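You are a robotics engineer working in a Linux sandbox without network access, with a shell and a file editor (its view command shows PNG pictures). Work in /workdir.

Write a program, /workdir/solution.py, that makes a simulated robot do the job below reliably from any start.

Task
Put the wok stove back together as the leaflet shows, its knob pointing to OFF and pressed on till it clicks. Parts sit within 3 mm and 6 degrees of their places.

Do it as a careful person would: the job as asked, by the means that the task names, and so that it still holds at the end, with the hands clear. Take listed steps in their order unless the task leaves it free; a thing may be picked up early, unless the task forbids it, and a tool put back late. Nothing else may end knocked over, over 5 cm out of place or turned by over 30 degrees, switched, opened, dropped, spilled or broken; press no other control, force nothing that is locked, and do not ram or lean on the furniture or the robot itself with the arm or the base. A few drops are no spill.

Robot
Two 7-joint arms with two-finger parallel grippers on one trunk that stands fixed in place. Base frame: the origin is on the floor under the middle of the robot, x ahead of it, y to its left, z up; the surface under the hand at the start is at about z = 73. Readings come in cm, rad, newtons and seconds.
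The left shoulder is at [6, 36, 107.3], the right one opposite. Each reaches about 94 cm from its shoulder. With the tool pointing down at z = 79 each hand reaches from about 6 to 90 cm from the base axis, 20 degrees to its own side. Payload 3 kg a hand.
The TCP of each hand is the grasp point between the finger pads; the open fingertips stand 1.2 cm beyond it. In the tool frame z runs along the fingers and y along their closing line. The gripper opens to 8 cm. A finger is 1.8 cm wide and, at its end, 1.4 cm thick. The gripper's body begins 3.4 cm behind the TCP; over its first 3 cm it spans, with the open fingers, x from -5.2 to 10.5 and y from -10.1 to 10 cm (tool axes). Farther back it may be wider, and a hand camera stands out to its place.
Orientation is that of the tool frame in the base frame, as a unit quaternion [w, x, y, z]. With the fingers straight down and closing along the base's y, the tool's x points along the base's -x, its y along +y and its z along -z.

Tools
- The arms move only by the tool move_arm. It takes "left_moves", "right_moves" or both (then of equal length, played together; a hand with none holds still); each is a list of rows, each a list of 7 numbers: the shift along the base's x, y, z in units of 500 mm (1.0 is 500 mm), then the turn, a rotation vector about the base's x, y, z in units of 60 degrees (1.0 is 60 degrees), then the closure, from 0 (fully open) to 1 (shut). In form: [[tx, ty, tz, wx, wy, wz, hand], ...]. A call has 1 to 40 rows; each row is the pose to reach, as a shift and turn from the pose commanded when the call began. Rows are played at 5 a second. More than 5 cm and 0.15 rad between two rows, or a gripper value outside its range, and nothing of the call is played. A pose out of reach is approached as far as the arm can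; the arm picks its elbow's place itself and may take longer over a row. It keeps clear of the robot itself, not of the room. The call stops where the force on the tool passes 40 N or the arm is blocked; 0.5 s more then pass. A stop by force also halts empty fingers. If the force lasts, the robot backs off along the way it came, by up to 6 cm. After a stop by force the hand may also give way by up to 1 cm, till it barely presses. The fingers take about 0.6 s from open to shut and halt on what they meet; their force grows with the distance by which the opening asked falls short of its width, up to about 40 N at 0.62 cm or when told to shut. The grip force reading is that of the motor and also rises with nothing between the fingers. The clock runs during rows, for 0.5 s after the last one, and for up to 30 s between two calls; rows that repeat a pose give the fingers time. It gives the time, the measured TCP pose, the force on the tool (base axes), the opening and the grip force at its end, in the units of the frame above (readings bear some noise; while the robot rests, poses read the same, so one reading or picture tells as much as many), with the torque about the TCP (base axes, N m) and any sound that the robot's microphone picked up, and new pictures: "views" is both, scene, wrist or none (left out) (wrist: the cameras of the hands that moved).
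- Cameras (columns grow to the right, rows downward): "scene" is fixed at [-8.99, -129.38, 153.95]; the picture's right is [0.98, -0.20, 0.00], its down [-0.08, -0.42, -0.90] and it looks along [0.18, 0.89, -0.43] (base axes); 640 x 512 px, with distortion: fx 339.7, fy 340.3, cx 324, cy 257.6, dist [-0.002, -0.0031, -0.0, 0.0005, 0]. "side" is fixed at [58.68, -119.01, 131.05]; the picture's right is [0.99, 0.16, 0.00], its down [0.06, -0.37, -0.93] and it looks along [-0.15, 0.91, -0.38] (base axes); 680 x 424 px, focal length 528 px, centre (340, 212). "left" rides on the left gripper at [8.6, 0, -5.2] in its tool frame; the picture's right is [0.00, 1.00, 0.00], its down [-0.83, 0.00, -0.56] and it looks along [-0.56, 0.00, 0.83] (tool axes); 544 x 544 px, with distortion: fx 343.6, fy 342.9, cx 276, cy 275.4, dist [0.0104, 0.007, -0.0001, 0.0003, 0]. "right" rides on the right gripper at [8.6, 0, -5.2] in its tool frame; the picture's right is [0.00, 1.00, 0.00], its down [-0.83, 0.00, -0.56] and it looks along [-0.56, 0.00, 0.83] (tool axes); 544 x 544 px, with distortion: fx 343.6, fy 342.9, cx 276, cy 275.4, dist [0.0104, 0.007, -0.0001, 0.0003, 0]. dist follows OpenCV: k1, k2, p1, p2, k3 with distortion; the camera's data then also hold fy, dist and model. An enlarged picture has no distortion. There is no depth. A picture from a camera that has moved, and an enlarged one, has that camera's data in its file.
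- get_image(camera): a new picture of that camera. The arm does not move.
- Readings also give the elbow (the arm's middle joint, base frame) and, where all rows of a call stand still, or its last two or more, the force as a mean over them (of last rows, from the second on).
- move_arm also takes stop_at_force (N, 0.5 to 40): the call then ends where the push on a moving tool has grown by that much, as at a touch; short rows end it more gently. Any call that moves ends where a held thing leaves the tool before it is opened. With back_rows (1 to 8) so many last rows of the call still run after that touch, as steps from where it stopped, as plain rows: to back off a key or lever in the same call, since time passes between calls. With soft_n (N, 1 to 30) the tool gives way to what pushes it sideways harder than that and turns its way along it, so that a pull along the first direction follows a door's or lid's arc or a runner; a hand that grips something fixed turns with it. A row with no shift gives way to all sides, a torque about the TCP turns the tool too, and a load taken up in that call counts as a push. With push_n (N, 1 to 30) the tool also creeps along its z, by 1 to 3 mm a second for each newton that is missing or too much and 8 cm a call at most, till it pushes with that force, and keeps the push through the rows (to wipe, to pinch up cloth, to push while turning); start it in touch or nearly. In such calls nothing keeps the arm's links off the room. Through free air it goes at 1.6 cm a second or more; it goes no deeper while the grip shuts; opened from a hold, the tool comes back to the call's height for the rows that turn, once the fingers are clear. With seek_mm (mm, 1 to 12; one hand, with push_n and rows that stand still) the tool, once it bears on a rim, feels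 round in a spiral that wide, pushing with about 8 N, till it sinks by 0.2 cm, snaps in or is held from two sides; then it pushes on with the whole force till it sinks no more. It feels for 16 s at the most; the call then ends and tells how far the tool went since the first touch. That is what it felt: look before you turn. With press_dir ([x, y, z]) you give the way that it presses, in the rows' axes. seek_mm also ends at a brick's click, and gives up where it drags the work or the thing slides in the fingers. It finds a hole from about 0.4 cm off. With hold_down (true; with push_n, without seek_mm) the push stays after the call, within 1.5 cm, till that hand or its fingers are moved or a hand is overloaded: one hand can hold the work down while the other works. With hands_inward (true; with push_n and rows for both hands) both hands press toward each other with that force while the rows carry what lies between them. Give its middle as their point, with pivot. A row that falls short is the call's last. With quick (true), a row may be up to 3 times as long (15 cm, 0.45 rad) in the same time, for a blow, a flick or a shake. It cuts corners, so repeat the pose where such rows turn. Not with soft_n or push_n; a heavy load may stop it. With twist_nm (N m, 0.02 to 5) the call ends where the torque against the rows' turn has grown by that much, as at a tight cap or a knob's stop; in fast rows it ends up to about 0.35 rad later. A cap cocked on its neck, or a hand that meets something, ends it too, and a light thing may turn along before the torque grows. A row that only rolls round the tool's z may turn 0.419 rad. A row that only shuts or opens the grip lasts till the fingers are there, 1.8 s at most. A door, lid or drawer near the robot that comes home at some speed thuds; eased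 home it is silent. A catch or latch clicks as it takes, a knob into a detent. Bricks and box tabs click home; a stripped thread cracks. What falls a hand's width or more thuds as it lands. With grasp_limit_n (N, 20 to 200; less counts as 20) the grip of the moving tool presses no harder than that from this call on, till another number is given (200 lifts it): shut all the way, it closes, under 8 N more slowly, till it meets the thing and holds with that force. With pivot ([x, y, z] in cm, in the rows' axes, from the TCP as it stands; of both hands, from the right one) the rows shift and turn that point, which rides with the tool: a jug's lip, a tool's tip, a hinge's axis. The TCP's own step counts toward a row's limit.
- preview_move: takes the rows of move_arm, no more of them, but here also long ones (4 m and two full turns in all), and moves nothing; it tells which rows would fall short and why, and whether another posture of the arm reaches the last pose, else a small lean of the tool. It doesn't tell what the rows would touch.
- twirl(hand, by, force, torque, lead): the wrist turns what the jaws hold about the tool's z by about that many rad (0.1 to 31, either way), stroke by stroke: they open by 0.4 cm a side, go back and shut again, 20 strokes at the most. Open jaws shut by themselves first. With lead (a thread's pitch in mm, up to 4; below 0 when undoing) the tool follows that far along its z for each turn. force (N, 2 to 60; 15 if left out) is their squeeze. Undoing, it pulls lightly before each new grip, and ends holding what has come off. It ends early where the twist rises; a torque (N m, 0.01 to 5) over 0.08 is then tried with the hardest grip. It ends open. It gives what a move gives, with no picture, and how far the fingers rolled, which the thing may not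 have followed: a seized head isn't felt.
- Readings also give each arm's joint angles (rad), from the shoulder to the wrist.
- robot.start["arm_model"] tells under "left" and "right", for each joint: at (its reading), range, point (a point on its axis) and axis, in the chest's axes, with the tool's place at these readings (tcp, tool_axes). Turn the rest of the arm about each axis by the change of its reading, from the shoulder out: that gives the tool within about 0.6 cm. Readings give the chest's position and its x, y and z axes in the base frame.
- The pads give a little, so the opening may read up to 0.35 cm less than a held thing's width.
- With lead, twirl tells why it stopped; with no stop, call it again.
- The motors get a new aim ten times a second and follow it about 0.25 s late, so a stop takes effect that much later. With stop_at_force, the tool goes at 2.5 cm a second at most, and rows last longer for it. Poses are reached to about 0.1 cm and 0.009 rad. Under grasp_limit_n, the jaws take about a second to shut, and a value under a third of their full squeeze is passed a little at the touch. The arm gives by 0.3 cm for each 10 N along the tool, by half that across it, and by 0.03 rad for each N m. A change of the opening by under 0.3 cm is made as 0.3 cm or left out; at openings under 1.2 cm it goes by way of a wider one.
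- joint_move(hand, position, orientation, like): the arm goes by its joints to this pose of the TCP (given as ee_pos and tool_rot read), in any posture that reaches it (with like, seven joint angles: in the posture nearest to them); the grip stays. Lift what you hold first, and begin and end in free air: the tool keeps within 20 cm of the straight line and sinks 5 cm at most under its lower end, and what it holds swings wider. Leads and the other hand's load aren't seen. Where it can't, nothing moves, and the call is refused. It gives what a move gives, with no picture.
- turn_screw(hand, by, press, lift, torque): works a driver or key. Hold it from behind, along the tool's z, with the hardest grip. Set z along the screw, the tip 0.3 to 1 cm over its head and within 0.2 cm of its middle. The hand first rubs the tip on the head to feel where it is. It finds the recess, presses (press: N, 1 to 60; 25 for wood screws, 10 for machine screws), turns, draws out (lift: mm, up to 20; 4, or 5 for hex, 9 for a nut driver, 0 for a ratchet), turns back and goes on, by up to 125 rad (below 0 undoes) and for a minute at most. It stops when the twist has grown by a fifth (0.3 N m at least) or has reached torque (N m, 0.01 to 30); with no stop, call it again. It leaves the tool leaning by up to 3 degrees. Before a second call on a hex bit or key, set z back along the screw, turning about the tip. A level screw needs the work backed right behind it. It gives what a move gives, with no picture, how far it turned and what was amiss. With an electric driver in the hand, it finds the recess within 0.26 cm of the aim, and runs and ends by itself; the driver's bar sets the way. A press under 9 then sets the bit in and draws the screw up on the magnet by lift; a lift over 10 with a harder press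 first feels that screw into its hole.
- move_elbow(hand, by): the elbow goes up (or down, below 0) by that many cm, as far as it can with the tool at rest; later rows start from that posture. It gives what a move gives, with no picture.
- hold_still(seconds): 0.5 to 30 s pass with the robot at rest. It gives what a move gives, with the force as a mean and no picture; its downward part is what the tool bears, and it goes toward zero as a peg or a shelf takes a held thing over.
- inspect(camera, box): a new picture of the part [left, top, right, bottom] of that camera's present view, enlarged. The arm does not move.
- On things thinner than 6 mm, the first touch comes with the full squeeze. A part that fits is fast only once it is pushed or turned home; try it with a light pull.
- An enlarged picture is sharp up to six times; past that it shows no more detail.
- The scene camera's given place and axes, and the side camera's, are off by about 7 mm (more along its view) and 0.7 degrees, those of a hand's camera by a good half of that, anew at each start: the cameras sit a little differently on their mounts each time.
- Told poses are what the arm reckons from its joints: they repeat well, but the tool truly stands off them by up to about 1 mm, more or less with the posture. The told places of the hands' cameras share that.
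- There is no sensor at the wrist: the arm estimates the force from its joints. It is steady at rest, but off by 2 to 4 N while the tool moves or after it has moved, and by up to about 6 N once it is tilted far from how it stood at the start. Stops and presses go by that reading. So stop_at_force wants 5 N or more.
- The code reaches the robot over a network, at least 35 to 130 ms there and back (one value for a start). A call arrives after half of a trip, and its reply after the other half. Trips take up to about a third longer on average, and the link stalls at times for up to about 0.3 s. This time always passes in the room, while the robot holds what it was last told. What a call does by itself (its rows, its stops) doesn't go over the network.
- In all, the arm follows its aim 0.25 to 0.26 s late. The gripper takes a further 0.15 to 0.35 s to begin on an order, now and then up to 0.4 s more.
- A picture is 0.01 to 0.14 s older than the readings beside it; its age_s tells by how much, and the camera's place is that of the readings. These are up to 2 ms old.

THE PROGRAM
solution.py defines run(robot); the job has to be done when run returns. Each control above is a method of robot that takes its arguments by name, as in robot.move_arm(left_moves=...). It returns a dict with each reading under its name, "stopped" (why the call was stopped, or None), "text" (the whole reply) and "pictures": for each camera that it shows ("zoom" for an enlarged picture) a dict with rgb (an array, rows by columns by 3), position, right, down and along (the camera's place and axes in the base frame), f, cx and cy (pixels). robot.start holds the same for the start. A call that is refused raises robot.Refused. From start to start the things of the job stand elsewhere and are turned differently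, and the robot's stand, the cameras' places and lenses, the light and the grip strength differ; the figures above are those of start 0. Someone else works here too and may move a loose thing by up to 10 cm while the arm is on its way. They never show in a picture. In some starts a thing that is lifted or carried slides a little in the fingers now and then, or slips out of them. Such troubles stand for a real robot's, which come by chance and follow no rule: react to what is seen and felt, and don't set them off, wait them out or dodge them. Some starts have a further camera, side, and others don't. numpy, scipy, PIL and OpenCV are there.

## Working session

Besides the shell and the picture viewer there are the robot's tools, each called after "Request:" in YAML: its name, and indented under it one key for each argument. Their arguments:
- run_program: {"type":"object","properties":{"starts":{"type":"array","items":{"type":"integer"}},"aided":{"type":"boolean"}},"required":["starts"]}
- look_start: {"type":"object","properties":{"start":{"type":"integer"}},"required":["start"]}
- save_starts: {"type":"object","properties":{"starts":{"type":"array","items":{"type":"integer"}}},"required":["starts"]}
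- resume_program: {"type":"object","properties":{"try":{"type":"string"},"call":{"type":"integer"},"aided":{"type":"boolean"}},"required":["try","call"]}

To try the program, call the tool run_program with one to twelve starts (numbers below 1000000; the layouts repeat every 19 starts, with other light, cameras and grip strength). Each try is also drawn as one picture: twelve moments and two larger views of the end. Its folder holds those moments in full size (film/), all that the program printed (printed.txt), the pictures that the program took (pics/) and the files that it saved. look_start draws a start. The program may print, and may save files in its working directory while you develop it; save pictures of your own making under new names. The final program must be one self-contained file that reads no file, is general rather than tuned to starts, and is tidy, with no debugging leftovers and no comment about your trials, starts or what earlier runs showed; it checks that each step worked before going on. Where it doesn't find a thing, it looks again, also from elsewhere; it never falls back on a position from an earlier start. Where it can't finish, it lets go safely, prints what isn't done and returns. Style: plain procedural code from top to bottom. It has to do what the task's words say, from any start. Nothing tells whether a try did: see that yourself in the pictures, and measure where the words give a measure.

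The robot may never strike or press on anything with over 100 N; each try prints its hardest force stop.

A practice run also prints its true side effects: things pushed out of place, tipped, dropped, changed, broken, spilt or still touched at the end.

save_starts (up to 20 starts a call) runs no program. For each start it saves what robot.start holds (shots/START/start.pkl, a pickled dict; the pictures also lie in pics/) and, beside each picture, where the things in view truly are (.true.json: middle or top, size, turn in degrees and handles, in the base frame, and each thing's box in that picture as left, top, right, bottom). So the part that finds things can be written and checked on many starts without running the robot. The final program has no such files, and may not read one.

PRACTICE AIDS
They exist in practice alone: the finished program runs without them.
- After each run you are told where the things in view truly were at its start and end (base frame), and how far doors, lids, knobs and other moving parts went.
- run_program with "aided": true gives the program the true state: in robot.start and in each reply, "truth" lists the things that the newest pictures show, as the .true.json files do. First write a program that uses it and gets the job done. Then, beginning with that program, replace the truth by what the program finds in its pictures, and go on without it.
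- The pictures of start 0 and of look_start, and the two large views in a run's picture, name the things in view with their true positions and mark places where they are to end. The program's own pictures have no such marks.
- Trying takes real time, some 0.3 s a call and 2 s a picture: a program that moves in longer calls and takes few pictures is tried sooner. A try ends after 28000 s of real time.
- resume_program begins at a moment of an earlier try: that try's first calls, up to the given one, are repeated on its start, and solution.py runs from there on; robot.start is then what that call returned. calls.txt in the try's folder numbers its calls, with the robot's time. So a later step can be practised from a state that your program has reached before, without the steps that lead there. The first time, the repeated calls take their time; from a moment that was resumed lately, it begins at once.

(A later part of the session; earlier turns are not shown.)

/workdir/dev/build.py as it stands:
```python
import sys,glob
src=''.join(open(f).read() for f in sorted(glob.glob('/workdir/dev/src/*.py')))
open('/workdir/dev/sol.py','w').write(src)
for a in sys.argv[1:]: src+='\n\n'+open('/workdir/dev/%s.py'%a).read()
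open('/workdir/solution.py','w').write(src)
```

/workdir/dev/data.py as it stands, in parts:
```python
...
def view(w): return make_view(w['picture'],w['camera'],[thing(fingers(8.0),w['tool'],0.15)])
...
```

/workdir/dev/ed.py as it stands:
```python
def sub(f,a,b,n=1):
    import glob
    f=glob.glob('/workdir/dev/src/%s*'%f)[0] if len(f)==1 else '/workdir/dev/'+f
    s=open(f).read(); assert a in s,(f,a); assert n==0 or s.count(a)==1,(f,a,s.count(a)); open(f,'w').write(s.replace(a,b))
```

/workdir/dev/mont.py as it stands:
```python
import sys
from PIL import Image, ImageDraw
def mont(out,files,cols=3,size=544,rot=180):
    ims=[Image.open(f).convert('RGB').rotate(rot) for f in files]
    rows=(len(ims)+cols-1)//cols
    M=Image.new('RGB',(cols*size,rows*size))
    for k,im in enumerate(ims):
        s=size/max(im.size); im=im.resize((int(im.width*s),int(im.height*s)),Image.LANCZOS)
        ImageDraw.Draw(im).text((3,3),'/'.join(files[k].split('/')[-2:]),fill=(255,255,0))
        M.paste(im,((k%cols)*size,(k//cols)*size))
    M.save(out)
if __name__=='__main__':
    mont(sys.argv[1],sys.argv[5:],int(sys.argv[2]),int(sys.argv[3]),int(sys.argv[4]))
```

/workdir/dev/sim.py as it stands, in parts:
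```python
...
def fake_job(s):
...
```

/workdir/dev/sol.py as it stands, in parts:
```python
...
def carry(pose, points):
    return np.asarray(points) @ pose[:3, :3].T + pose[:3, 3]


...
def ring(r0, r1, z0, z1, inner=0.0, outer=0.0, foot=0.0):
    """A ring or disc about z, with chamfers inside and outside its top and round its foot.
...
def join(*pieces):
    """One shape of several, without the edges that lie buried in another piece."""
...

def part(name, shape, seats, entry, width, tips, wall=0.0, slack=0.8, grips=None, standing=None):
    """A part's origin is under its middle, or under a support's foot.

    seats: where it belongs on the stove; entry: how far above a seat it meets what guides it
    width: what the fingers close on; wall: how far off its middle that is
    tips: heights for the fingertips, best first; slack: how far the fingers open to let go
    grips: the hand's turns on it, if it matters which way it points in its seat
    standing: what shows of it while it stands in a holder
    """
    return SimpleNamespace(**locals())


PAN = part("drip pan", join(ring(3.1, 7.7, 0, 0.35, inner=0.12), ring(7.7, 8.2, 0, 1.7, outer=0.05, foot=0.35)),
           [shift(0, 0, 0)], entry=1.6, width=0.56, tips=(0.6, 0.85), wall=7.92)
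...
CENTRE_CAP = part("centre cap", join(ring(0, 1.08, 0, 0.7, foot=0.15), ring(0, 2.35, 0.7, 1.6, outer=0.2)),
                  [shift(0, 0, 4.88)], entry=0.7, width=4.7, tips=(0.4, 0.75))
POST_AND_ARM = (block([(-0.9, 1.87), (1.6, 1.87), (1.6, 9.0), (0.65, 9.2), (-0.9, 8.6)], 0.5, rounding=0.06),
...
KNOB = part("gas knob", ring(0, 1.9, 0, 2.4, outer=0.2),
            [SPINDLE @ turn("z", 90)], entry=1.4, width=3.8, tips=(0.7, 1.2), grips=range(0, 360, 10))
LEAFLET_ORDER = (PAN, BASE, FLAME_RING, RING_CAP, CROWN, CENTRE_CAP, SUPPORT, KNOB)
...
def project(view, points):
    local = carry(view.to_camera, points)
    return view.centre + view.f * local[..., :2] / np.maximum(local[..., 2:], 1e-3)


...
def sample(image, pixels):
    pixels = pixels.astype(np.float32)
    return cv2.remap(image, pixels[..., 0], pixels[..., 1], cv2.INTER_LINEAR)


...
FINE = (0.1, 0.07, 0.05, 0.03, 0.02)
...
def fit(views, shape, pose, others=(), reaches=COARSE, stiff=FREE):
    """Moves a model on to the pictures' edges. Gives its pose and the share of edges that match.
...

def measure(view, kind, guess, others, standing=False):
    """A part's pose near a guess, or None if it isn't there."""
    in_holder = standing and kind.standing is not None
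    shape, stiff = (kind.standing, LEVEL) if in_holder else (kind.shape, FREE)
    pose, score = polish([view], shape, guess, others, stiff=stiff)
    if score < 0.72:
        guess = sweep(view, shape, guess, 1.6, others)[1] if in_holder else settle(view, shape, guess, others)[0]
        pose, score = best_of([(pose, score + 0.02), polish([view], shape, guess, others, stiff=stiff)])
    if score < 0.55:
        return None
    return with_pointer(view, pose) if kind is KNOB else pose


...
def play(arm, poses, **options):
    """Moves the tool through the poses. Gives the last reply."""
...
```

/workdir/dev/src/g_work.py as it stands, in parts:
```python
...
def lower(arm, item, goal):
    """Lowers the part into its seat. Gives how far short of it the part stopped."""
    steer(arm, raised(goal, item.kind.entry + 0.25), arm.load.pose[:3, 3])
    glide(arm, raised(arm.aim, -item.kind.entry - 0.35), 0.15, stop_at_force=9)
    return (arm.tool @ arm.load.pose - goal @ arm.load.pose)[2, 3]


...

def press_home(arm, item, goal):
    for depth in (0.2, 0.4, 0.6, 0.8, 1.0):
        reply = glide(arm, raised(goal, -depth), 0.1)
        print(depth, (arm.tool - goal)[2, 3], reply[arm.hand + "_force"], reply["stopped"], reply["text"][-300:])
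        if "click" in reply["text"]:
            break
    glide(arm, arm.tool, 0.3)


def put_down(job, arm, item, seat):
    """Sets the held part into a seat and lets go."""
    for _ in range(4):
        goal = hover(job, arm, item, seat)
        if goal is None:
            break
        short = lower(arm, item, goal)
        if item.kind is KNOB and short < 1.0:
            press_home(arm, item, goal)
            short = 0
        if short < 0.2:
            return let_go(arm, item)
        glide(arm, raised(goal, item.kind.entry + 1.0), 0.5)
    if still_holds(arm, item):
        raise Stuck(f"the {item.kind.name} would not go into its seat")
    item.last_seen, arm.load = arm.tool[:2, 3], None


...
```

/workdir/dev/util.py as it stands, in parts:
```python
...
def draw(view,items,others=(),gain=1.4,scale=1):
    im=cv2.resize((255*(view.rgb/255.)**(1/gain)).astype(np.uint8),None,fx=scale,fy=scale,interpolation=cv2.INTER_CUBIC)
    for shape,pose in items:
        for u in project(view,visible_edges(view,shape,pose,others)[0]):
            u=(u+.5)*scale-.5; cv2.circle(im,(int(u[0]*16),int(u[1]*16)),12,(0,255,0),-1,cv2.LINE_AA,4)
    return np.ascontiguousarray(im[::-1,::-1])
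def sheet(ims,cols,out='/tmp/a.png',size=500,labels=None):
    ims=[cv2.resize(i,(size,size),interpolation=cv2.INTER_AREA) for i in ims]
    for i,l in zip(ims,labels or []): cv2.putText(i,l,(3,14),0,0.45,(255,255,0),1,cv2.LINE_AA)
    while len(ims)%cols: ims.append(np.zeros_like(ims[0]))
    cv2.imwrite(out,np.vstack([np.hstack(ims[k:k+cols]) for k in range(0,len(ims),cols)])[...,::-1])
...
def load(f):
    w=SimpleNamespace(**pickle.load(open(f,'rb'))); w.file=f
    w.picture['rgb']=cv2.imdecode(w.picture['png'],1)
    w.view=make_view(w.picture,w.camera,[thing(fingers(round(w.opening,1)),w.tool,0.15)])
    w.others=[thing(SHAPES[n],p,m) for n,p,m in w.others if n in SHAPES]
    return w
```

View /tmp/a.png

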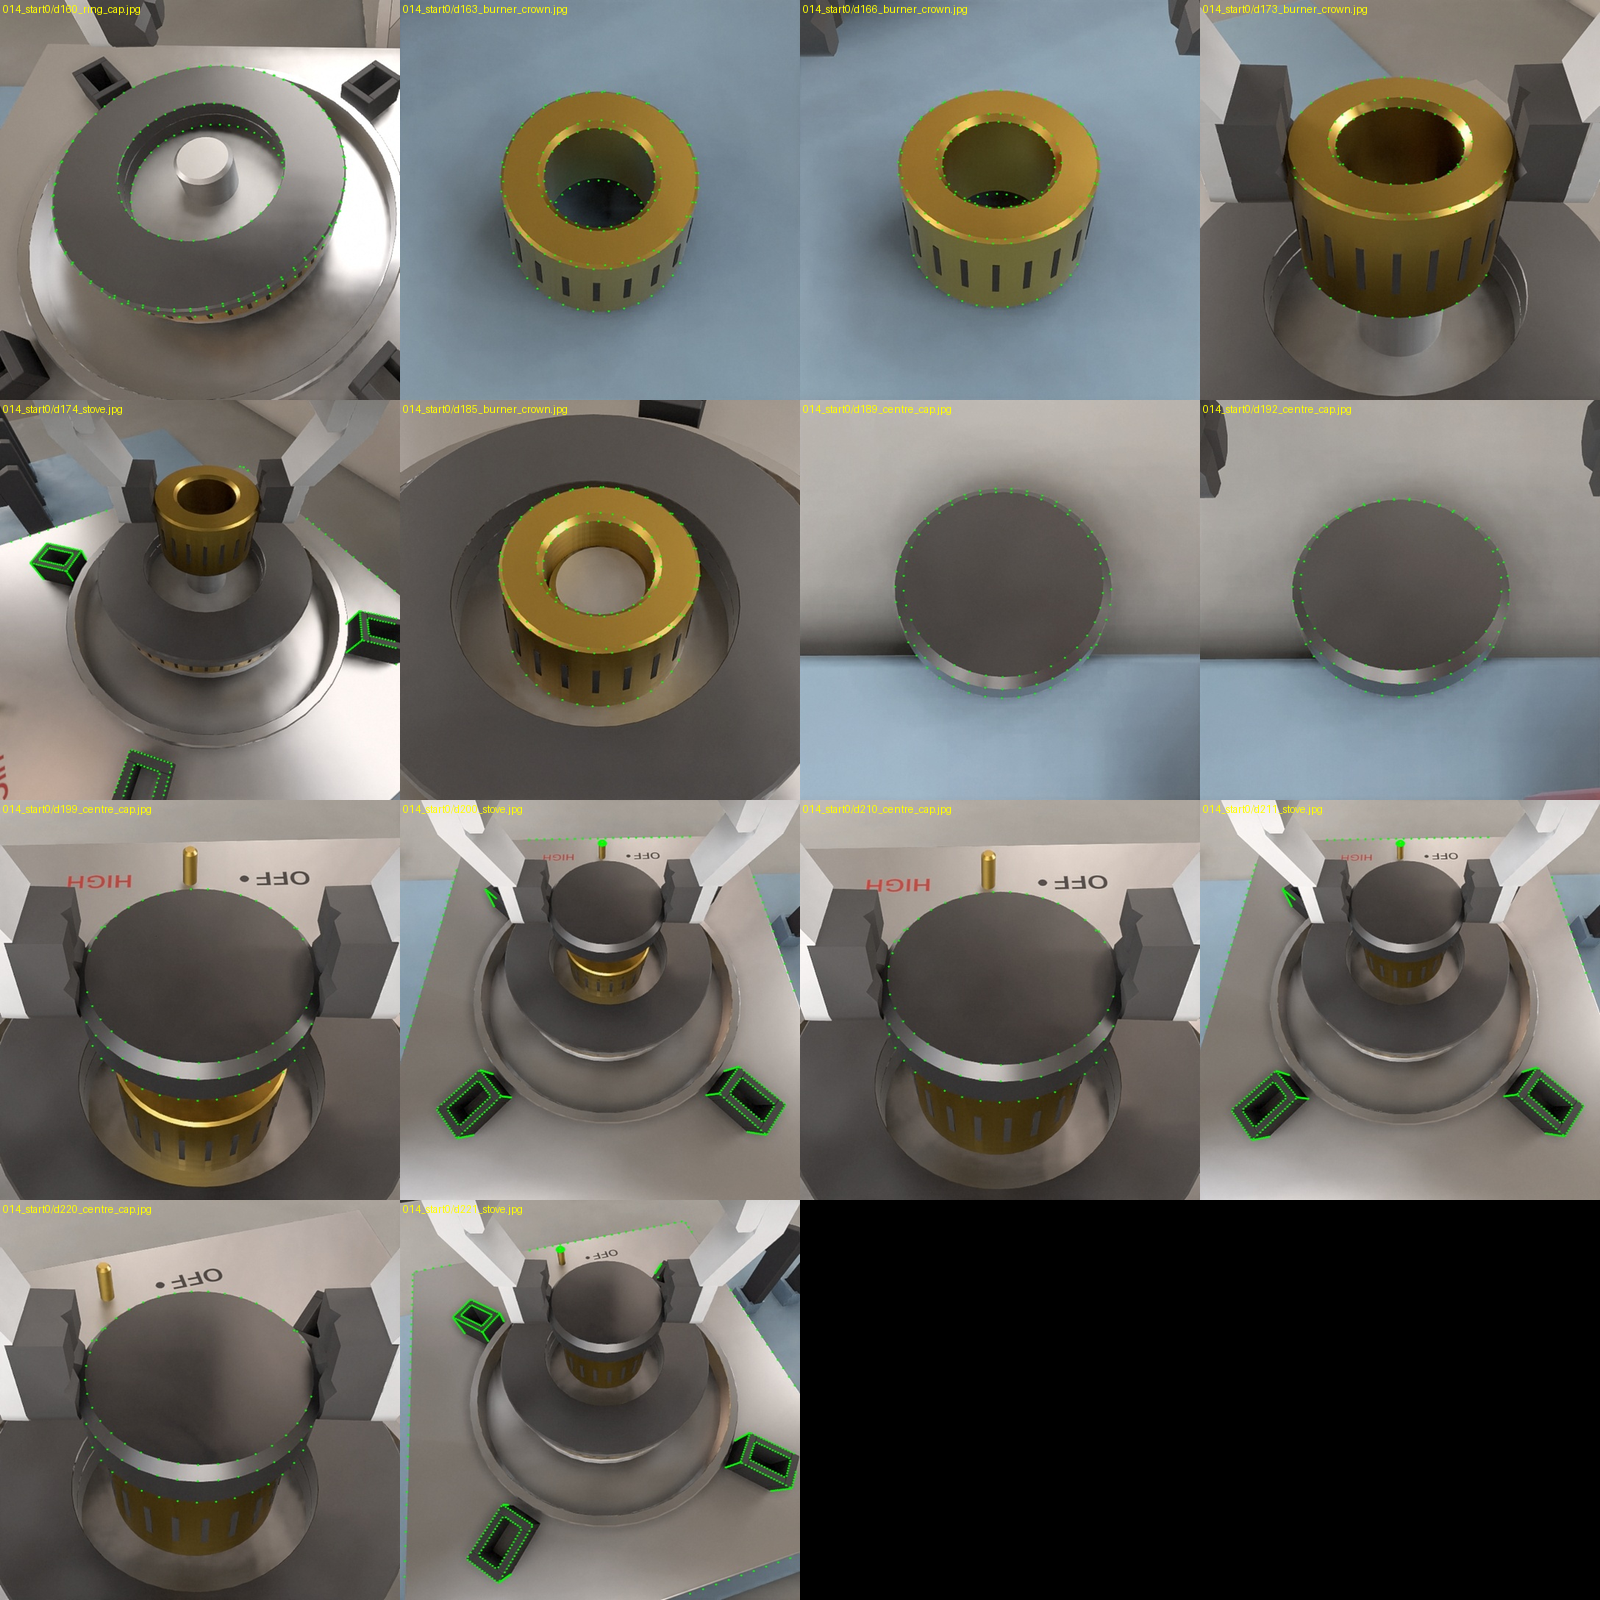

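```bash
cd /workdir; head -18 runs/014_start0/printed.txt | cut -c1-170; python3 dev/mont.py /tmp/a.png 4 400 0 runs/014_start0/d03[2-6]*.jpg; cat > dev/t10.py <<'E'
from util import *
def pan(foot=0,z0=0,r=7.7,floor=0.35,rin=7.7,ro=8.2,ri=3.1,inner=.12,outer=.05,h=1.7,wi=0): return join(ring(ri, r, 0, floor, inner=inner), ring(rin, ro, z0, h, outer=outer,foot=foot,inner=wi))
C={'old':pan(),'foot.35':pan(.35),'z.35':pan(0,.35),'z.5':pan(0,.5),'z.65':pan(0,.65),'fl.45':pan(.35,floor=.45),'fl.55':pan(.35,floor=.55),'o.1':pan(.35,outer=.1),'wi':pan(.35,wi=.06),'in.2':pan(.35,inner=.2),'in.06':pan(.35,inner=.06)}
S_=[];ims=[]
for f in sorted(glob.glob('/workdir/runs/014*/v0[6-9]*drip*.pkl')):
    w=load(f); S_.append([fit([w.view],sh,w.pose,w.others,FINE)[1] for sh in C.values()])
    ims.append(draw(w.view,[(PAN.shape,w.pose)],w.others,scale=2))
print(list(C)); print(np.array(S_)); print(np.mean(S_,0))
sheet(ims,2,size=800,out='/tmp/b.png')
E
cd dev; OMP_NUM_THREADS=1 python3 t10.py
```

```text
[19 41s] calibrated right [69.14 -1.97 81.26] t0.1 h0.3 [ 0.16  0.26 -0.52]
[19 41s] survey (66, -22, 0, -15)
[23 46s]   measure drip pan [0.19, 0.17] NO [ 79.56 -35.68  74.36] t4.8 h0.1 moved [-0.34  0.22  0.1 ] 4.8deg
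[24 46s]   measure drip pan [0.18, 0.2] NO [ 81.38 -22.55  74.89] t12.4 h1.3 moved [ 0.74 -1.53  0.63] 12.4deg
[25 46s]   measure drip pan [0.11, 0.14] NO [94.16 -2.25 72.96] t9.3 h4.9 moved [-1.48 -1.34 -0.11] 9.3deg
[26 46s]   measure drip pan [0.22, 0.22] NO [57.65 -7.93 75.04] t10.3 h-0.1 moved [0.39 0.07 0.78] 10.3deg
[27 46s]   measure burner base [0.8] OK [ 77.98 -22.34  74.21] t0.1 h0.4 moved [-0.07 -0.04 -0.06] 0.1deg
[28 46s]   measure flame ring [0.74] OK [ 78.05 -35.36  74.18] t0.2 h0.5 moved [ 0.19 -0.01 -0.08] 0.2deg
[29 46s]   measure ring cap [0.78] OK [ 64.01 -35.43  74.23] t0.2 h0.5 moved [ 0.11 -0.01 -0.03] 0.2deg
[30 46s]   measure burner crown [0.81] OK [ 67.86 -23.79  74.19] t0.1 h0.3 moved [-0.14 -0.14 -0.08] 0.1deg
[31 46s]   measure centre cap [0.96] OK [ 49.21 -16.88  73.16] t13.0 h-0.6 moved [ 0.36  0.06 -1.1 ] 13.0deg
[32 46s]   measure wok support [0.53, 0.52] OK [ 88.2  -22.32  73.06] t0.0 h0.1 moved [ 0.3   0.04 -0.  ] 0.0deg
[33 46s]   measure wok support [0.18, 0.14] NO [93.2  -9.6  73.06] t0.0 h8.2 moved [-0.63 -0.23  0.  ] 0.0deg
[34 46s]   measure wok support [0.21, 0.13] NO [ 84.77 -11.27  74.26] t0.0 h8.2 moved [-0.87 -0.4   0.  ] 0.0deg
[35 46s]   measure wok support [0.37, 0.3] NO [ 62.45 -15.56  74.26] t0.0 h-2.7 moved [ 0.56  0.44 -0.  ] 0.0deg
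[36 46s]   measure gas knob [0.81] OK [ 47.05 -31.54  72.93] t0.1 h-87.0 moved [-0.02  0.11 -0.13] 0.1deg
[36 46s] missing ['drip pan', 'wok support', 'wok support', 'wok support']
[53 93s] calibrated left [69.07 -2.09 81.25] t0.1 h-0.1 [ 0.11 -0.03 -0.73]
['old', 'foot.35', 'z.35', 'z.5', 'z.65', 'fl.45', 'fl.55', 'o.1', 'wi', 'in.2', 'in.06']
[[0.66 0.7  0.62 0.6  0.58 0.67 0.59 0.68 0.62 0.63 0.59]
 [0.62 0.67 0.66 0.58 0.59 0.67 0.56 0.69 0.62 0.59 0.62]
 [0.56 0.65 0.69 0.59 0.59 0.66 0.52 0.67 0.65 0.61 0.59]
 [0.66 0.72 0.66 0.61 0.59 0.73 0.69 0.73 0.61 0.65 0.7 ]]
[0.63 0.69 0.66 0.6  0.59 0.68 0.59 0.69 0.62 0.62 0.63]
```

View /tmp/b.png

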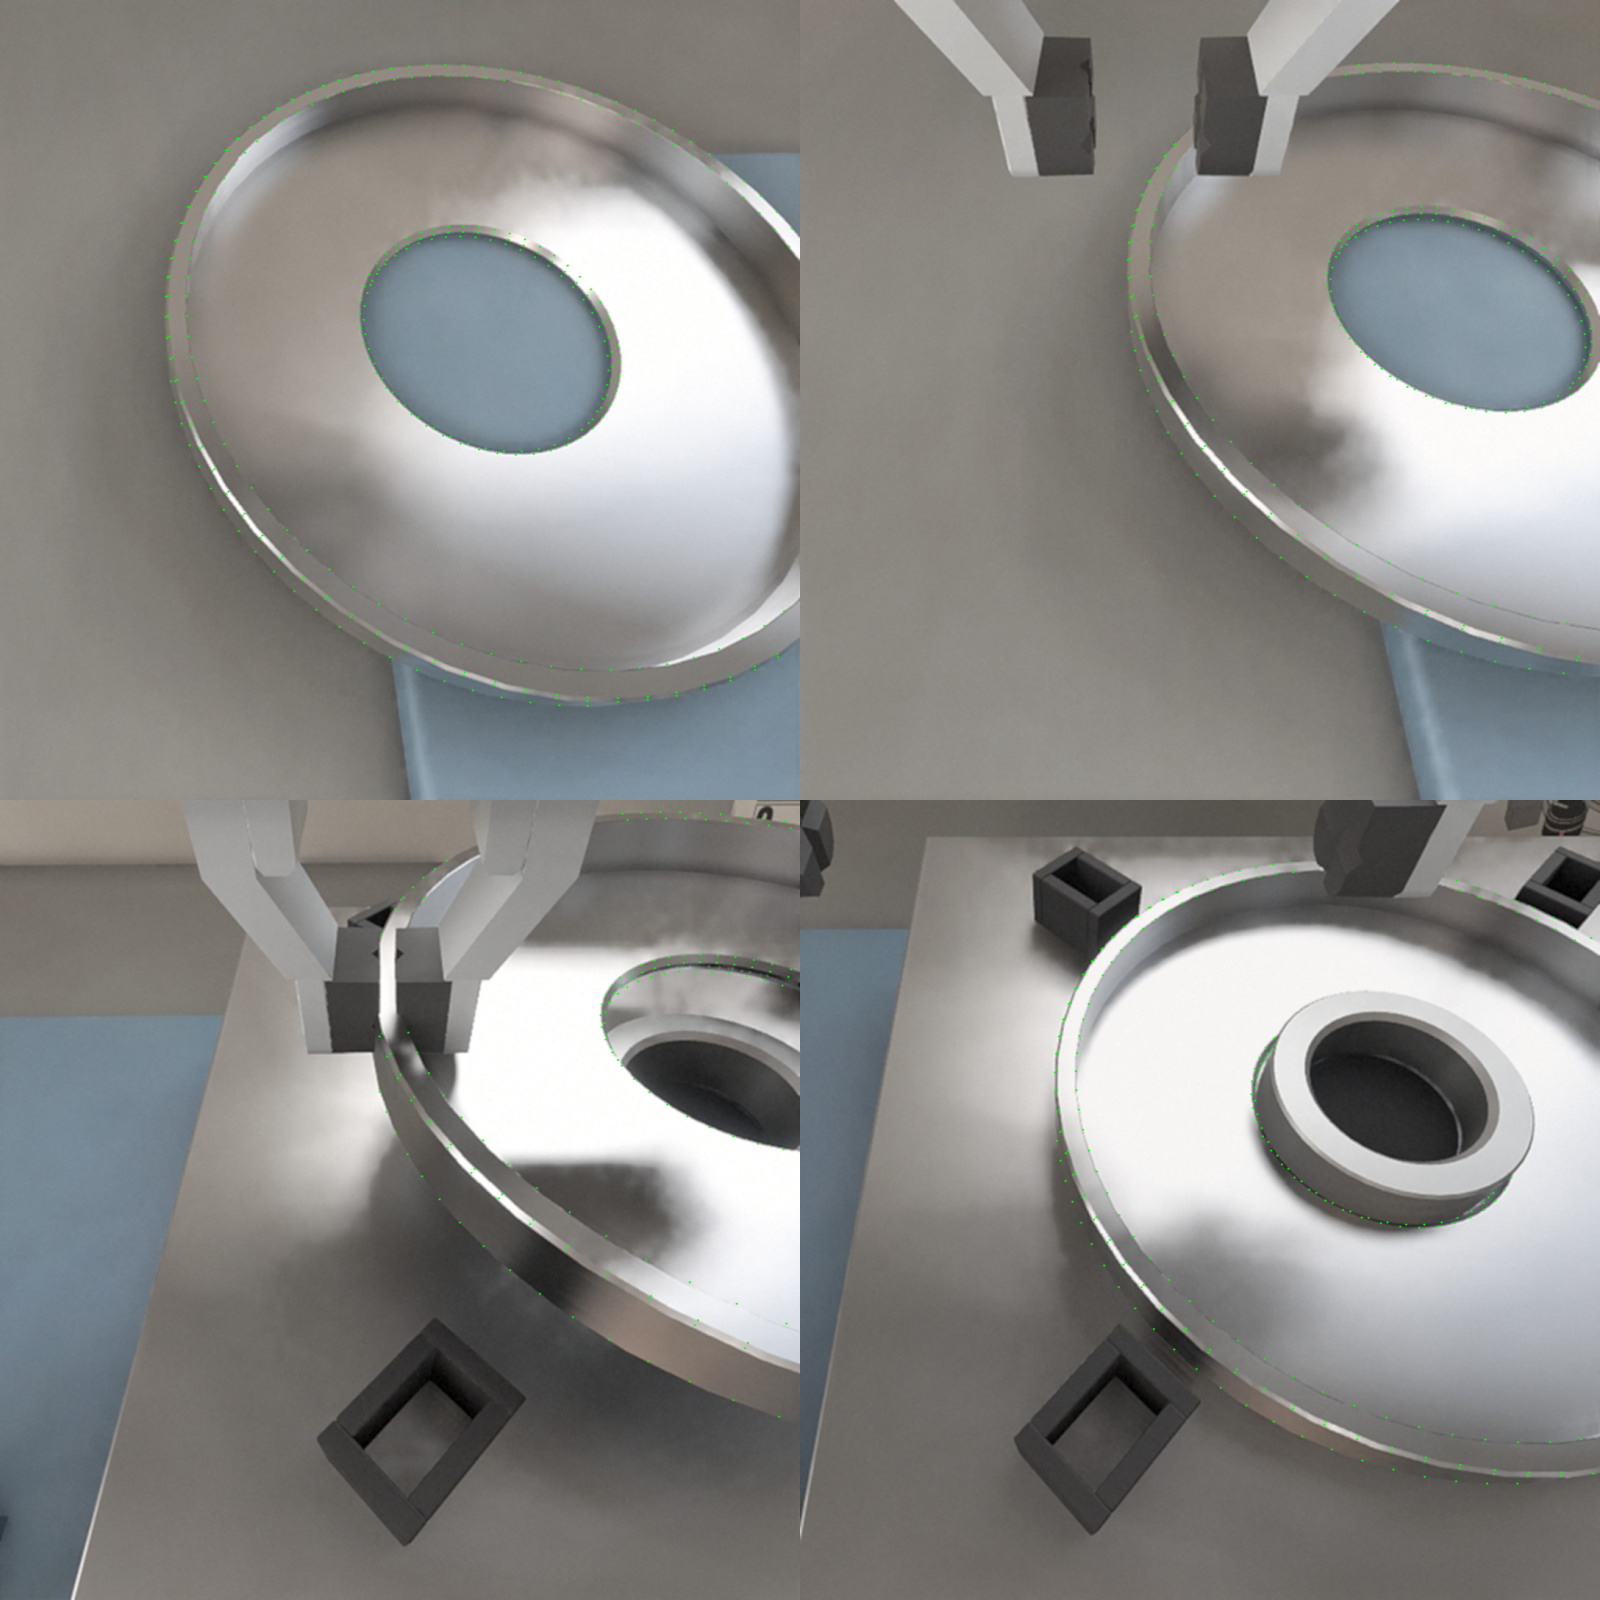

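```bash
cd /workdir/dev; python3 - <<'E'
from ed import sub
sub('c','''def measure(view''','''def is_dark(view, shape, pose):
    """Whether the picture is clearly darker within a model's outline than it is on the whole."""
    inside = project(view, carry(pose, shape.edges[:, 0] - 0.3 * shape.edges[:, 2:].sum(1)))
    return np.median(sample(view.image, inside[None])) < 0.87 * np.median(view.image)


def measure(view''')
sub('c','''    if score < 0.55:
''','''    if score < 0.5 or in_holder and not is_dark(view, shape, pose):
''')
sub('g','''    return (arm.tool @ arm.load.pose - goal @ arm.load.pose)[2, 3]
''','''    short = (arm.tool - goal)[2, 3]
    if short > item.kind.entry - 0.12:
        reply = play(arm, [arm.aim] * 5, push_n=12, seek_mm=3, press_dir=[0, 0, -1])
        print(reply["text"])
        short = (arm.tool - goal)[2, 3]
    if 0.12 < short < item.kind.entry - 0.12 or item.kind.tight:
        print(short)
        reply = play(arm, [arm.aim] * 12, push_n=30, press_dir=[0, 0, -1])
        print(reply["text"], list(reply))
    return (arm.tool - goal)[2, 3]
''')
s=open('src/g_work.py').read()
a=s.index('def press_home'); b=s.index('def put_down')
s=s[:a]+s[b:]
s=s.replace('''        if item.kind is KNOB and short < 1.0:
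            press_home(arm, item, goal)
            short = 0
''','')
open('src/g_work.py','w').write(s)
sub('a','grips=None, standing=None):','grips=None, standing=None, tight=False):')
sub('a','tips=(0.4, 0.75))','tips=(0.4, 0.75), tight=True)')
sub('a','grips=range(0, 360, 10))','grips=range(0, 360, 10), tight=True)')
E
cd ..; python3 dev/build.py debug
```

```text
(no output)
```

Request:
run_program:
  starts: [0]

```text
start 0: the program ran to its end; ended at 616 s after 396 calls; force stops 0; side effects: none; picture: runs/015_start0/film.png
truly, at the start (base frame, cm): drip pan middle [78.1, 34.7, 75.0], turned -81.0 degrees; burner base middle [77.8, -22.5, 76.5], turned -90.0 degrees; flame ring middle [77.8, -35.5, 74.9], turned -90.0 degrees; ring cap middle [63.8, -35.5, 74.9], turned -90.0 degrees; burner crown middle [67.7, -23.9, 75.5], turned -13.0 degrees; centre cap middle [49.0, -16.9, 74.0], turned 98.0 degrees; wok support middle [58.6, 34.0, 78.8], turned 0.0 degrees; wok support middle [58.6, 28.5, 78.8], turned 0.0 degrees; wok support middle [58.6, 23.0, 78.8], turned 0.0 degrees; wok support middle [58.6, 17.5, 78.8], turned 0.0 degrees; gas knob middle [46.9, -31.5, 74.2], turned 93.0 degrees; wok stove middle [67.9, -2.0, 78.6], turned -90.0 degrees; stove leaflet middle [94.3, -32.0, 86.3], turned -90.0 degrees; blue draining board middle [67.3, -2.0, 74.5], turned -90.0 degrees
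truly, at the end (base frame, cm): drip pan middle [69.1, -2.0, 82.0], turned -76.0 degrees; burner base middle [69.2, -1.9, 83.6], turned -89.0 degrees; flame ring middle [69.1, -1.9, 84.3], turned -90.0 degrees; ring cap middle [69.2, -1.9, 85.0], turned -90.0 degrees; burner crown middle [69.2, -1.9, 85.5], turned -13.0 degrees; centre cap middle [69.3, -1.8, 86.9], turned 99.0 degrees; wok support middle [75.5, -8.3, 85.8], turned -45.0 degrees; wok support middle [62.8, -8.3, 85.8], turned -135.0 degrees; wok support middle [62.7, 4.4, 85.8], turned 135.0 degrees; wok support middle [75.5, 4.4, 85.8], turned 45.0 degrees; gas knob middle [56.1, -2.0, 82.5], turned -91.0 degrees
0.85] OK [56.05 -1.93 81.28] t0.4 h90.1 moved [-0.11  0.05 -0.02] 0.8deg
[346 525s] survey (64, -1, 0, -15)
[350 532s]   measure gas knob [0.28, 0.51] NO [ 86.46 -19.57  74.31] t32.4 h-1.1 moved [ 1.23 -0.7   0.09] 32.4deg
[351 532s]   measure gas knob [0.33, 0.54] NO [ 90.63 -20.93  72.69] t28.3 h0.4 moved [ 0.45 -0.83 -0.33] 28.3deg
[352 532s]   measure gas knob [0.06, 0.15] NO [ 80.73 -17.32  74.2 ] t2.8 h1.5 moved [ 1.38  1.29 -0.02] 2.8deg
[352 532s] missing ['gas knob']
[352 532s] survey (42, 1, 0, -30)
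[355 542s] missing ['gas knob']
[355 542s] survey (66, -22, 0, -15)
[359 549s]   measure gas knob [0.39, 0.79] NO [ 94.97 -18.86  73.56] t44.5 h6.5 moved [0.1  1.04 0.54] 44.5deg
[360 549s]   measure gas knob [0.5, 0.5] NO [ 90.6  -30.47  73.25] t20.3 h0.5 moved [ 0.24 -0.11  0.23] 20.3deg
[360 549s] missing ['gas knob']
[360 549s] survey (80, -12, 170, -35)
[364 558s]   measure gas knob [0.37, 0.52] NO [ 93.   -17.85  73.11] t38.0 h6.8 moved [-1.4  -0.14  0.09] 38.0deg
[365 558s]   measure gas knob [0.29, 0.41] NO [ 87.52 -46.56  73.07] t16.0 h0.9 moved [-0.58 -0.61  0.04] 16.0deg
[366 558s]   measure gas knob [0.37, 0.45] NO [ 94.38 -43.76  73.66] t41.8 h1.3 moved [ 1.26 -1.52  0.64] 41.8deg
[367 558s]   measure gas knob [0.23, 0.29] NO [ 85.57 -13.65  74.49] t37.2 h1.1 moved [-1.9   0.46  0.27] 37.2deg
[367 558s] missing ['gas knob']
[367 558s] survey (66, 22, 0, -15)
[372 570s]   measure gas knob [0.26, 0.35] NO [ 88.33 -17.86  73.14] t36.4 h1.1 moved [-2.13 -0.84  0.12] 36.4deg
[373 570s]   measure gas knob [0.18, 0.26] NO [59.13 24.8  74.69] t60.0 h4.1 moved [0.08 1.75 0.47] 60.0deg
[373 570s] missing ['gas knob']
[373 570s] survey (80, 12, -170, -35)
[376 579s] missing ['gas knob']
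[376 579s] survey (48, -38, 0, -25)
[381 589s]   measure gas knob [0.28, 0.26] NO [ 23.32 -31.09  73.73] t24.0 h1.8 moved [-0.58 -0.45  0.71] 24.0deg
[381 589s] missing ['gas knob']
[381 589s] survey (48, 38, 0, -25)
[384 594s] missing ['gas knob']
[384 594s] survey (72, -45, 60, -15)
[388 600s]   measure gas knob [0.33, 0.47] NO [ 87.78 -42.91  74.87] t37.1 h2.1 moved [0.7  0.51 0.64] 37.1deg
[388 600s] missing ['gas knob']
[388 600s] survey (72, 45, -60, -15)
[392 608s]   measure gas knob [0.34, 0.35] NO [60.98 23.51 74.54] t29.6 h-5.1 moved [ 1.8  -1.31  0.31] 29.6deg
[393 608s]   measure gas knob [0.27, 0.31] NO [58.18 35.25 74.29] t53.0 h13.5 moved [-1.44 -0.48  0.07] 53.0deg
[393 608s] missing ['gas knob']
Not done: the gas knob was not found
[396 616s] cpu 58
```

```bash
cd /workdir; grep -n "SEATED burner crown" runs/015_start0/printed.txt; sed -n '/SEATED burner crown/,/survey (64/p' runs/015_start0/printed.txt | cut -c1-900
```

```text
78:[188 284s] SEATED burner crown [0.09 0.01 0.07] t0.2 h0.2
[188 284s] SEATED burner crown [0.09 0.01 0.07] t0.2 h0.2
[188 284s] plan centre cap right cost 2.5 yaw 59 lean 10 [0.   0.   2.09] reach 33.1 (1.1s)
[191 289s]   measure centre cap [0.92] OK [ 49.21 -16.87  73.25] t13.1 h-0.0 moved [0.01 0.03 0.05] 0.2deg
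[191 289s] plan centre cap right cost 1.7 yaw 45 lean 0 [-0.    0.    1.95] reach 35.3 (0.5s)
[194 294s]   measure centre cap [0.83] OK [ 49.17 -16.93  73.31] t13.2 h0.1 moved [-0.03 -0.06  0.06] 0.2deg
[198 300s] PICKED centre cap 4.56
[201 305s]   measure centre cap [0.82] OK [69.2  -2.02 87.76] t0.5 h0.1 moved [ 0.08 -0.05 -0.03] 0.4deg
[202 305s]   stove 0.74 [69.16 -1.97 81.22] t0.1 h0.4 moved [ 0.   -0.01  0.  ]
[208 313s] STOP stopped in row 8 (right hand): the force on the tool changed by as much as was asked; the commanded pose now lies on the row's line, as far along as the tool got {'right': [-0.9, 0.9, -1.3]}
0.3719268339450821
clock: 315.5
left_ee_pos: [39.92, 41.94, 108.04]
left_tool_rot: [0.001, 0.0, 1.0, 0.0]
left_force: [-0.9, 1.9, 0.5]
left_mean force: [-0.9, 2.13, 0.69]
left_moment: [-0.34, -0.13, -0.03]
left_opening: 7.97
left_grip_force: 0.0
left_joint angles: [0.164, -0.682, -0.305, 2.653, -0.209, 1.154, 0.01]
left_elbow: [-7.19, 40.72, 136.81]
right_ee_pos: [69.32, -1.84, 87.99]
right_tool_rot: [0.003, -0.383, 0.924, 0.0]
right_force: [-9.7, -6.0, 28.4]
right_mean force: [-8.41, -5.13, 24.08]
right_moment: [-0.26, -0.08, -0.14]
right_opening: 4.54
right_grip_force: 39.4
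right_joint angles: [0.283, 0.763, 0.271, 1.468, -0.23, 0.937, -0.168]
right_elbow: [31.9, -26.2, 124.59]
right joints allow a turn about the tool's z of: [2.618, -3.84]
chest position: [-0.1, -0.01, 107.29]
chest axes: [[1.0, 0.0, 0.0009], [0.0, 1.0, 0.0001], [-0.0009, -0.0001, 1.0]] ['stopped', 'text', 'clock', 'left_ee_pos', 'left_tool_rot', 'left_force', 'left_mean force', 'left_moment', 'left_opening', 'left_grip_force', 'left_joint angles', 'left_elbow', 'right_ee_pos', 'right_tool_rot', 'right_force', 'right_mean force', 'right_moment', 'right_opening', 'right_grip_force', 'right_joint angles', 'right_elbow', "right joints allow a turn about the tool's z of", 'chest position', 'chest axes', 'pictures']
[209 316s] lower short -0.06 off [ 0.27  0.13 -0.06] yaw 45 reach 9.0
[214 322s]   measure centre cap [0.78] OK [69.32 -1.86 86.17] t0.4 h0.2 moved [-0.08 -0.02  0.12] 0.3deg
[214 322s] SEATED centre cap [0.17 0.11 0.06] t0.4 h-0.2
[214 322s] plan wok support left cost 3.2 yaw -0 lean 20 [0.   0.   7.24] reach 32.3 (0.3s)
[218 331s]   measure wok support [0.89] OK [59.71 33.94 74.22] t0.0 h-0.3 moved [-0.04  0.06 -0.  ] 0.0deg
[218 331s] plan wok support left cost 3.2 yaw -0 lean 20 [0.   0.   7.24] reach 32.3 (0.3s)
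[221 335s]   measure wok support [0.82] OK [59.69 33.94 74.22] t0.0 h-0.2 moved [-0.02  0.   -0.  ] 0.0deg
[225 342s] PICKED wok support 1.01
[228 347s]   measure wok support [0.89] OK [76.51 -9.48 84.02] t1.2 h-44.4 moved [ 0.04 -0.24 -0.02] 0.8deg
[229 347s]   stove 0.90 [69.09 -1.97 81.22] t0.1 h-0.3 moved [-0.07  0.01 -0.  ]
[231 352s] lower short 0.00 off [ 0.1  -0.02  0.  ] yaw -45 reach 3.4
[236 358s]   measure wok support [0.74] OK [76.32 -9.29 81.14] t0.1 h-45.2 moved [ 0.   -0.01  0.  ] 0.0deg
[236 358s] SEATED wok support [ 0.09 -0.01 -0.1 ] t0.1 h0.1
[236 358s] plan wok support left cost 0.6 yaw -0 lean 0 [0. 0. 7.] reach 23.5 (0.0s)
[239 363s]   measure wok support [0.9] OK [59.74 17.42 74.22] t0.0 h-0.3 moved [0.03 0.04 0.  ] 0.0deg
[239 363s] plan wok support left cost 0.3 yaw -0 lean 0 [0. 0. 7.] reach 23.5 (0.0s)
[242 367s]   measure wok support [0.91] OK [59.74 17.44 74.22] t0.0 h-0.3 moved [-0.01  0.02  0.  ] 0.0deg
[246 374s] PICKED wok support 1.01
[249 377s]   measure wok support [0.82] OK [76.34  5.17 84.08] t0.5 h44.6 moved [ 0.03 -0.02  0.03] 0.5deg
[250 377s]   stove 0.90 [68.97 -2.04 81.22] t0.1 h-0.4 moved [-0.12 -0.07 -0.  ]
[256 386s] lower short 0.01 off [ 0.14 -0.06  0.01] yaw 45 reach 3.9
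[261 393s]   measure wok support [0.81] OK [76.37  5.13 81.13] t0.3 h44.4 moved [ 0.01 -0.07  0.  ] 0.0deg
[261 393s] SEATED wok support [ 0.1  -0.09 -0.1 ] t0.2 h-0.3
[261 393s] plan wok support left cost 1.2 yaw -0 lean 0 [0. 0. 7.] reach 26.1 (0.0s)
[264 397s]   measure wok support [0.88] OK [59.75 28.41 74.22] t0.0 h-0.3 moved [ 0.    0.02 -0.  ] 0.0deg
[264 397s] plan wok support left cost 0.9 yaw -0 lean 0 [0. 0. 7.] reach 26.1 (0.0s)
[267 401s]   measure wok support [0.91] OK [59.71 28.44 74.22] t0.0 h-0.3 moved [-0.04  0.03 -0.  ] 0.0deg
[271 408s] PICKED wok support 1.01
[275 415s]   measure wok support [0.83] OK [61.61 -9.46 84.04] t0.6 h-135.2 moved [-0.12 -0.16  0.02] 0.4deg
[276 415s]   stove 0.85 [69.1  -2.07 81.22] t0.1 h-0.1 moved [ 0.13 -0.04 -0.  ]
[282 424s] lower short 0.03 off [-0.   -0.03  0.03] yaw -135 reach 8.8
[287 431s]   measure wok support [0.87] OK [61.86 -9.26 81.14] t0.2 h-135.2 moved [0.02 0.01 0.  ] 0.0deg
[287 431s] SEATED wok support [-0.   -0.02 -0.07] t0.2 h-0.1
[287 431s] plan wok support left cost 1.5 yaw -180 lean 0 [0. 0. 7.] reach 25.1 (0.1s)
[290 435s]   measure wok support [0.86] OK [59.78 22.91 74.22] t0.0 h-0.3 moved [ 0.05  0.02 -0.  ] 0.0deg
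[290 435s] plan wok support left cost 1.2 yaw -180 lean 0 [ 0. -0.  7.] reach 25.0 (0.1s)
[293 439s]   measure wok support [0.78] OK [59.82 22.91 74.22] t0.0 h-0.4 moved [ 0.04  0.01 -0.  ] 0.0deg
[297 446s] PICKED wok support 1.01
[301 453s]   measure wok support [0.87] OK [61.95  4.92 83.95] t0.7 h134.9 moved [ 0.04 -0.14 -0.05] 0.5deg
[302 453s]   stove 0.66 [69.06 -2.1  81.23] t0.1 h-0.2 moved [-0.04 -0.03  0.  ]
[308 462s] lower short -0.05 off [-0.04  0.05 -0.05] yaw -45 reach 16.7
[313 469s]   measure wok support [0.67, 0.67] OK [61.91  5.07 81.13] t0.4 h134.7 moved [ 0.05 -0.01  0.  ] 0.0deg
[313 469s] SEATED wok support [-0.06  0.02 -0.09] t0.3 h-0.1
[313 469s] plan gas knob right cost 1.3 yaw 3 lean 0 [-0.   0.   1.9] reach 37.4 (0.6s)
[317 478s]   measure gas knob [0.93] OK [ 46.96 -31.56  73.04] t0.6 h-86.8 moved [-0.11 -0.    0.07] 0.4deg
[317 478s] plan gas knob right cost 1.3 yaw 3 lean 0 [-0.   0.   1.9] reach 37.6 (0.6s)
[320 482s]   measure gas knob [0.89] OK [ 46.98 -31.56  73.04] t0.7 h-87.8 moved [ 0.02 -0.01 -0.01] 0.1deg
[322 485s] STOP stopped in row 8 (right hand): the force on the tool changed by as much as was asked; the commanded pose now lies on the row's line, as far along as the tool got {'right': [-1.9, -0.7, -0.8]}
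[323 487s] PICK FAILED gas knob None
[323 487s] plan gas knob right cost 1.3 yaw 2 lean 0 [0.  0.  1.9] reach 37.7 (0.6s)
[326 491s]   measure gas knob [0.94] OK [ 46.98 -31.57  73.03] t0.6 h-86.5 moved [ 0. -0. -0.] 0.1deg
[326 491s] plan gas knob right cost 1.3 yaw 3 lean 0 [ 0.  -0.   1.9] reach 37.6 (0.6s)
[329 495s]   measure gas knob [0.87] OK [ 46.97 -31.56  73.06] t0.7 h-86.5 moved [-0.01  0.01  0.03] 0.1deg
[333 502s] PICKED gas knob 3.72
[337 510s]   measure gas knob [0.86] NO [55.99 -2.01 83.56] t0.2 h89.4 moved [-0.08  0.03 -0.04] 0.2deg
[338 510s]   stove 0.77 [69.13 -1.86 81.23] t0.1 h0.4 moved [0.07 0.24 0.  ]
0.1986271711685248
[341 518s] SOUND heard snap
clock: 517.9
left_ee_pos: [39.9, 41.94, 108.01]
left_tool_rot: [0.002, 0.0, 1.0, 0.0]
left_force: [0.3, 1.9, 1.5]
left_mean force: [0.33, 1.89, 1.41]
left_moment: [-0.37, 0.11, -0.11]
left_opening: 7.99
left_grip_force: 0.1
left_joint angles: [0.199, -0.691, -0.335, 2.655, -0.232, 1.157, 0.03]
left_elbow: [-7.3, 41.39, 136.59]
right_ee_pos: [56.17, -1.97, 83.13]
right_tool_rot: [0.004, 1.0, 0.003, 0.003]
right_force: [-9.7, -7.8, 28.9]
right_mean force: [-9.8, -7.47, 27.6]
right_moment: [-0.31, 0.09, -0.06]
right_opening: 3.72
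right_grip_force: 39.7
right_joint angles: [0.14, 0.59, 0.464, 1.984, -0.435, 0.665, -2.262]
right_elbow: [29.01, -29.0, 129.52]
right joints allow a turn about the tool's z of: [5.236, -1.745]
chest position: [-0.1, -0.04, 107.32]
chest axes: [[1.0, 0.0, 0.0008], [0.0, 1.0, 0.0002], [-0.0008, -0.0002, 1.0]]
heard: snap ['stopped', 'text', 'clock', 'left_ee_pos', 'left_tool_rot', 'left_force', 'left_mean force', 'left_moment', 'left_opening', 'left_grip_force', 'left_joint angles', 'left_elbow', 'right_ee_pos', 'right_tool_rot', 'right_force', 'right_mean force', 'right_moment', 'right_opening', 'right_grip_force', 'right_joint angles', 'right_elbow', "right joints allow a turn about the tool's z of", 'chest position', 'chest axes', 'heard', 'pictures']
[341 518s] lower short 0.09 off [-0.03 -0.03  0.09] yaw 180 reach 19.9
[346 525s]   measure gas knob [0.85] OK [56.05 -1.93 81.28] t0.4 h90.1 moved [-0.11  0.05 -0.02] 0.8deg
[346 525s] survey (64, -1, 0, -15)
```

View /workdir/runs/015_start0/film.png

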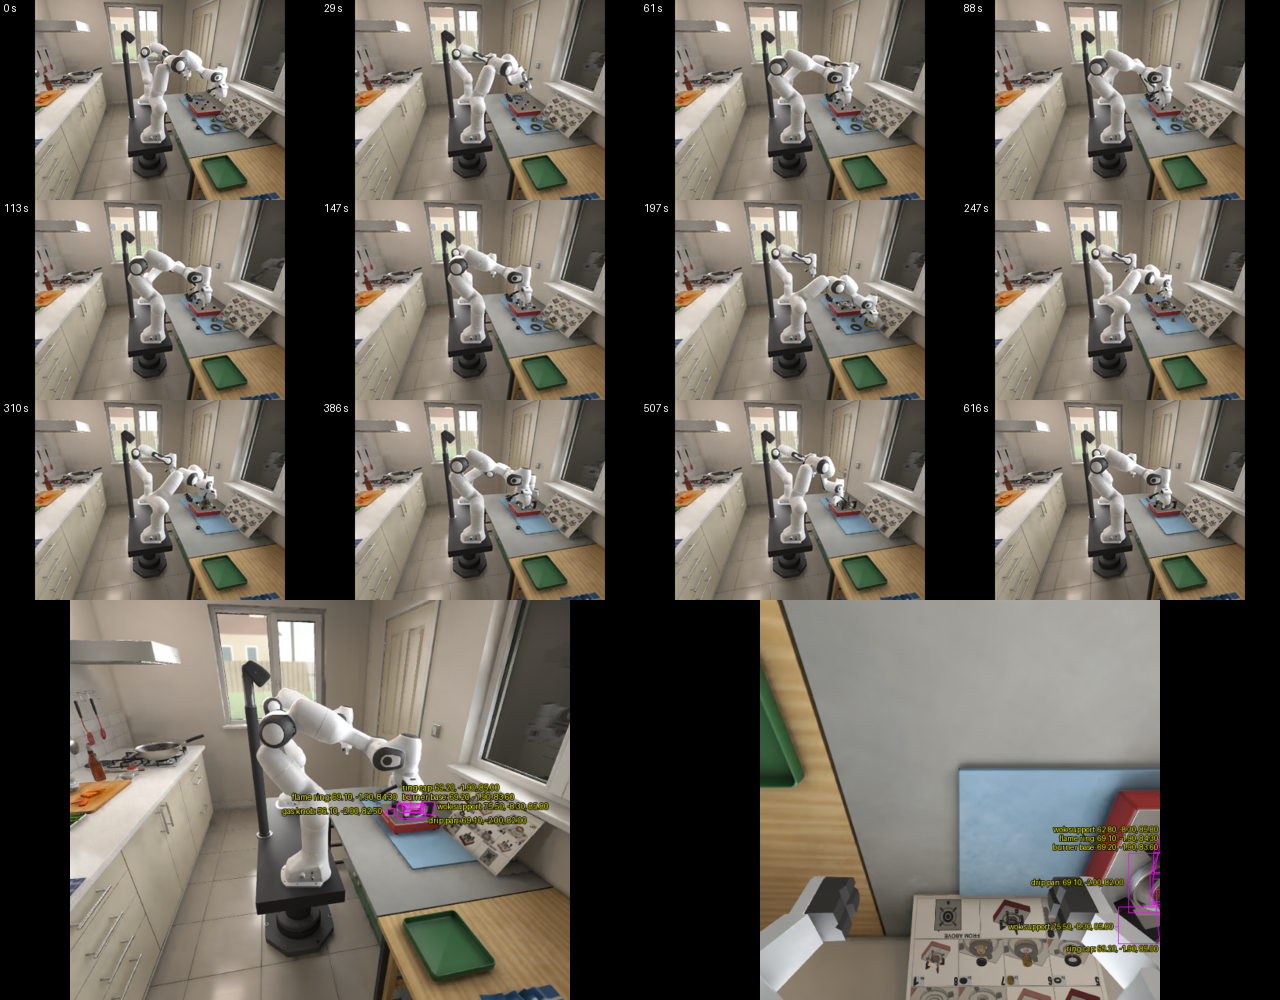

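```bash
cd /workdir; python3 dev/mont.py /tmp/a.png 4 400 0 runs/015_start0/d2{21,28,29,36,75,76,87}*.jpg runs/015_start0/d3{01,02,13,20,26,29,37,38,46}*.jpg
```

```text
(no output)
```

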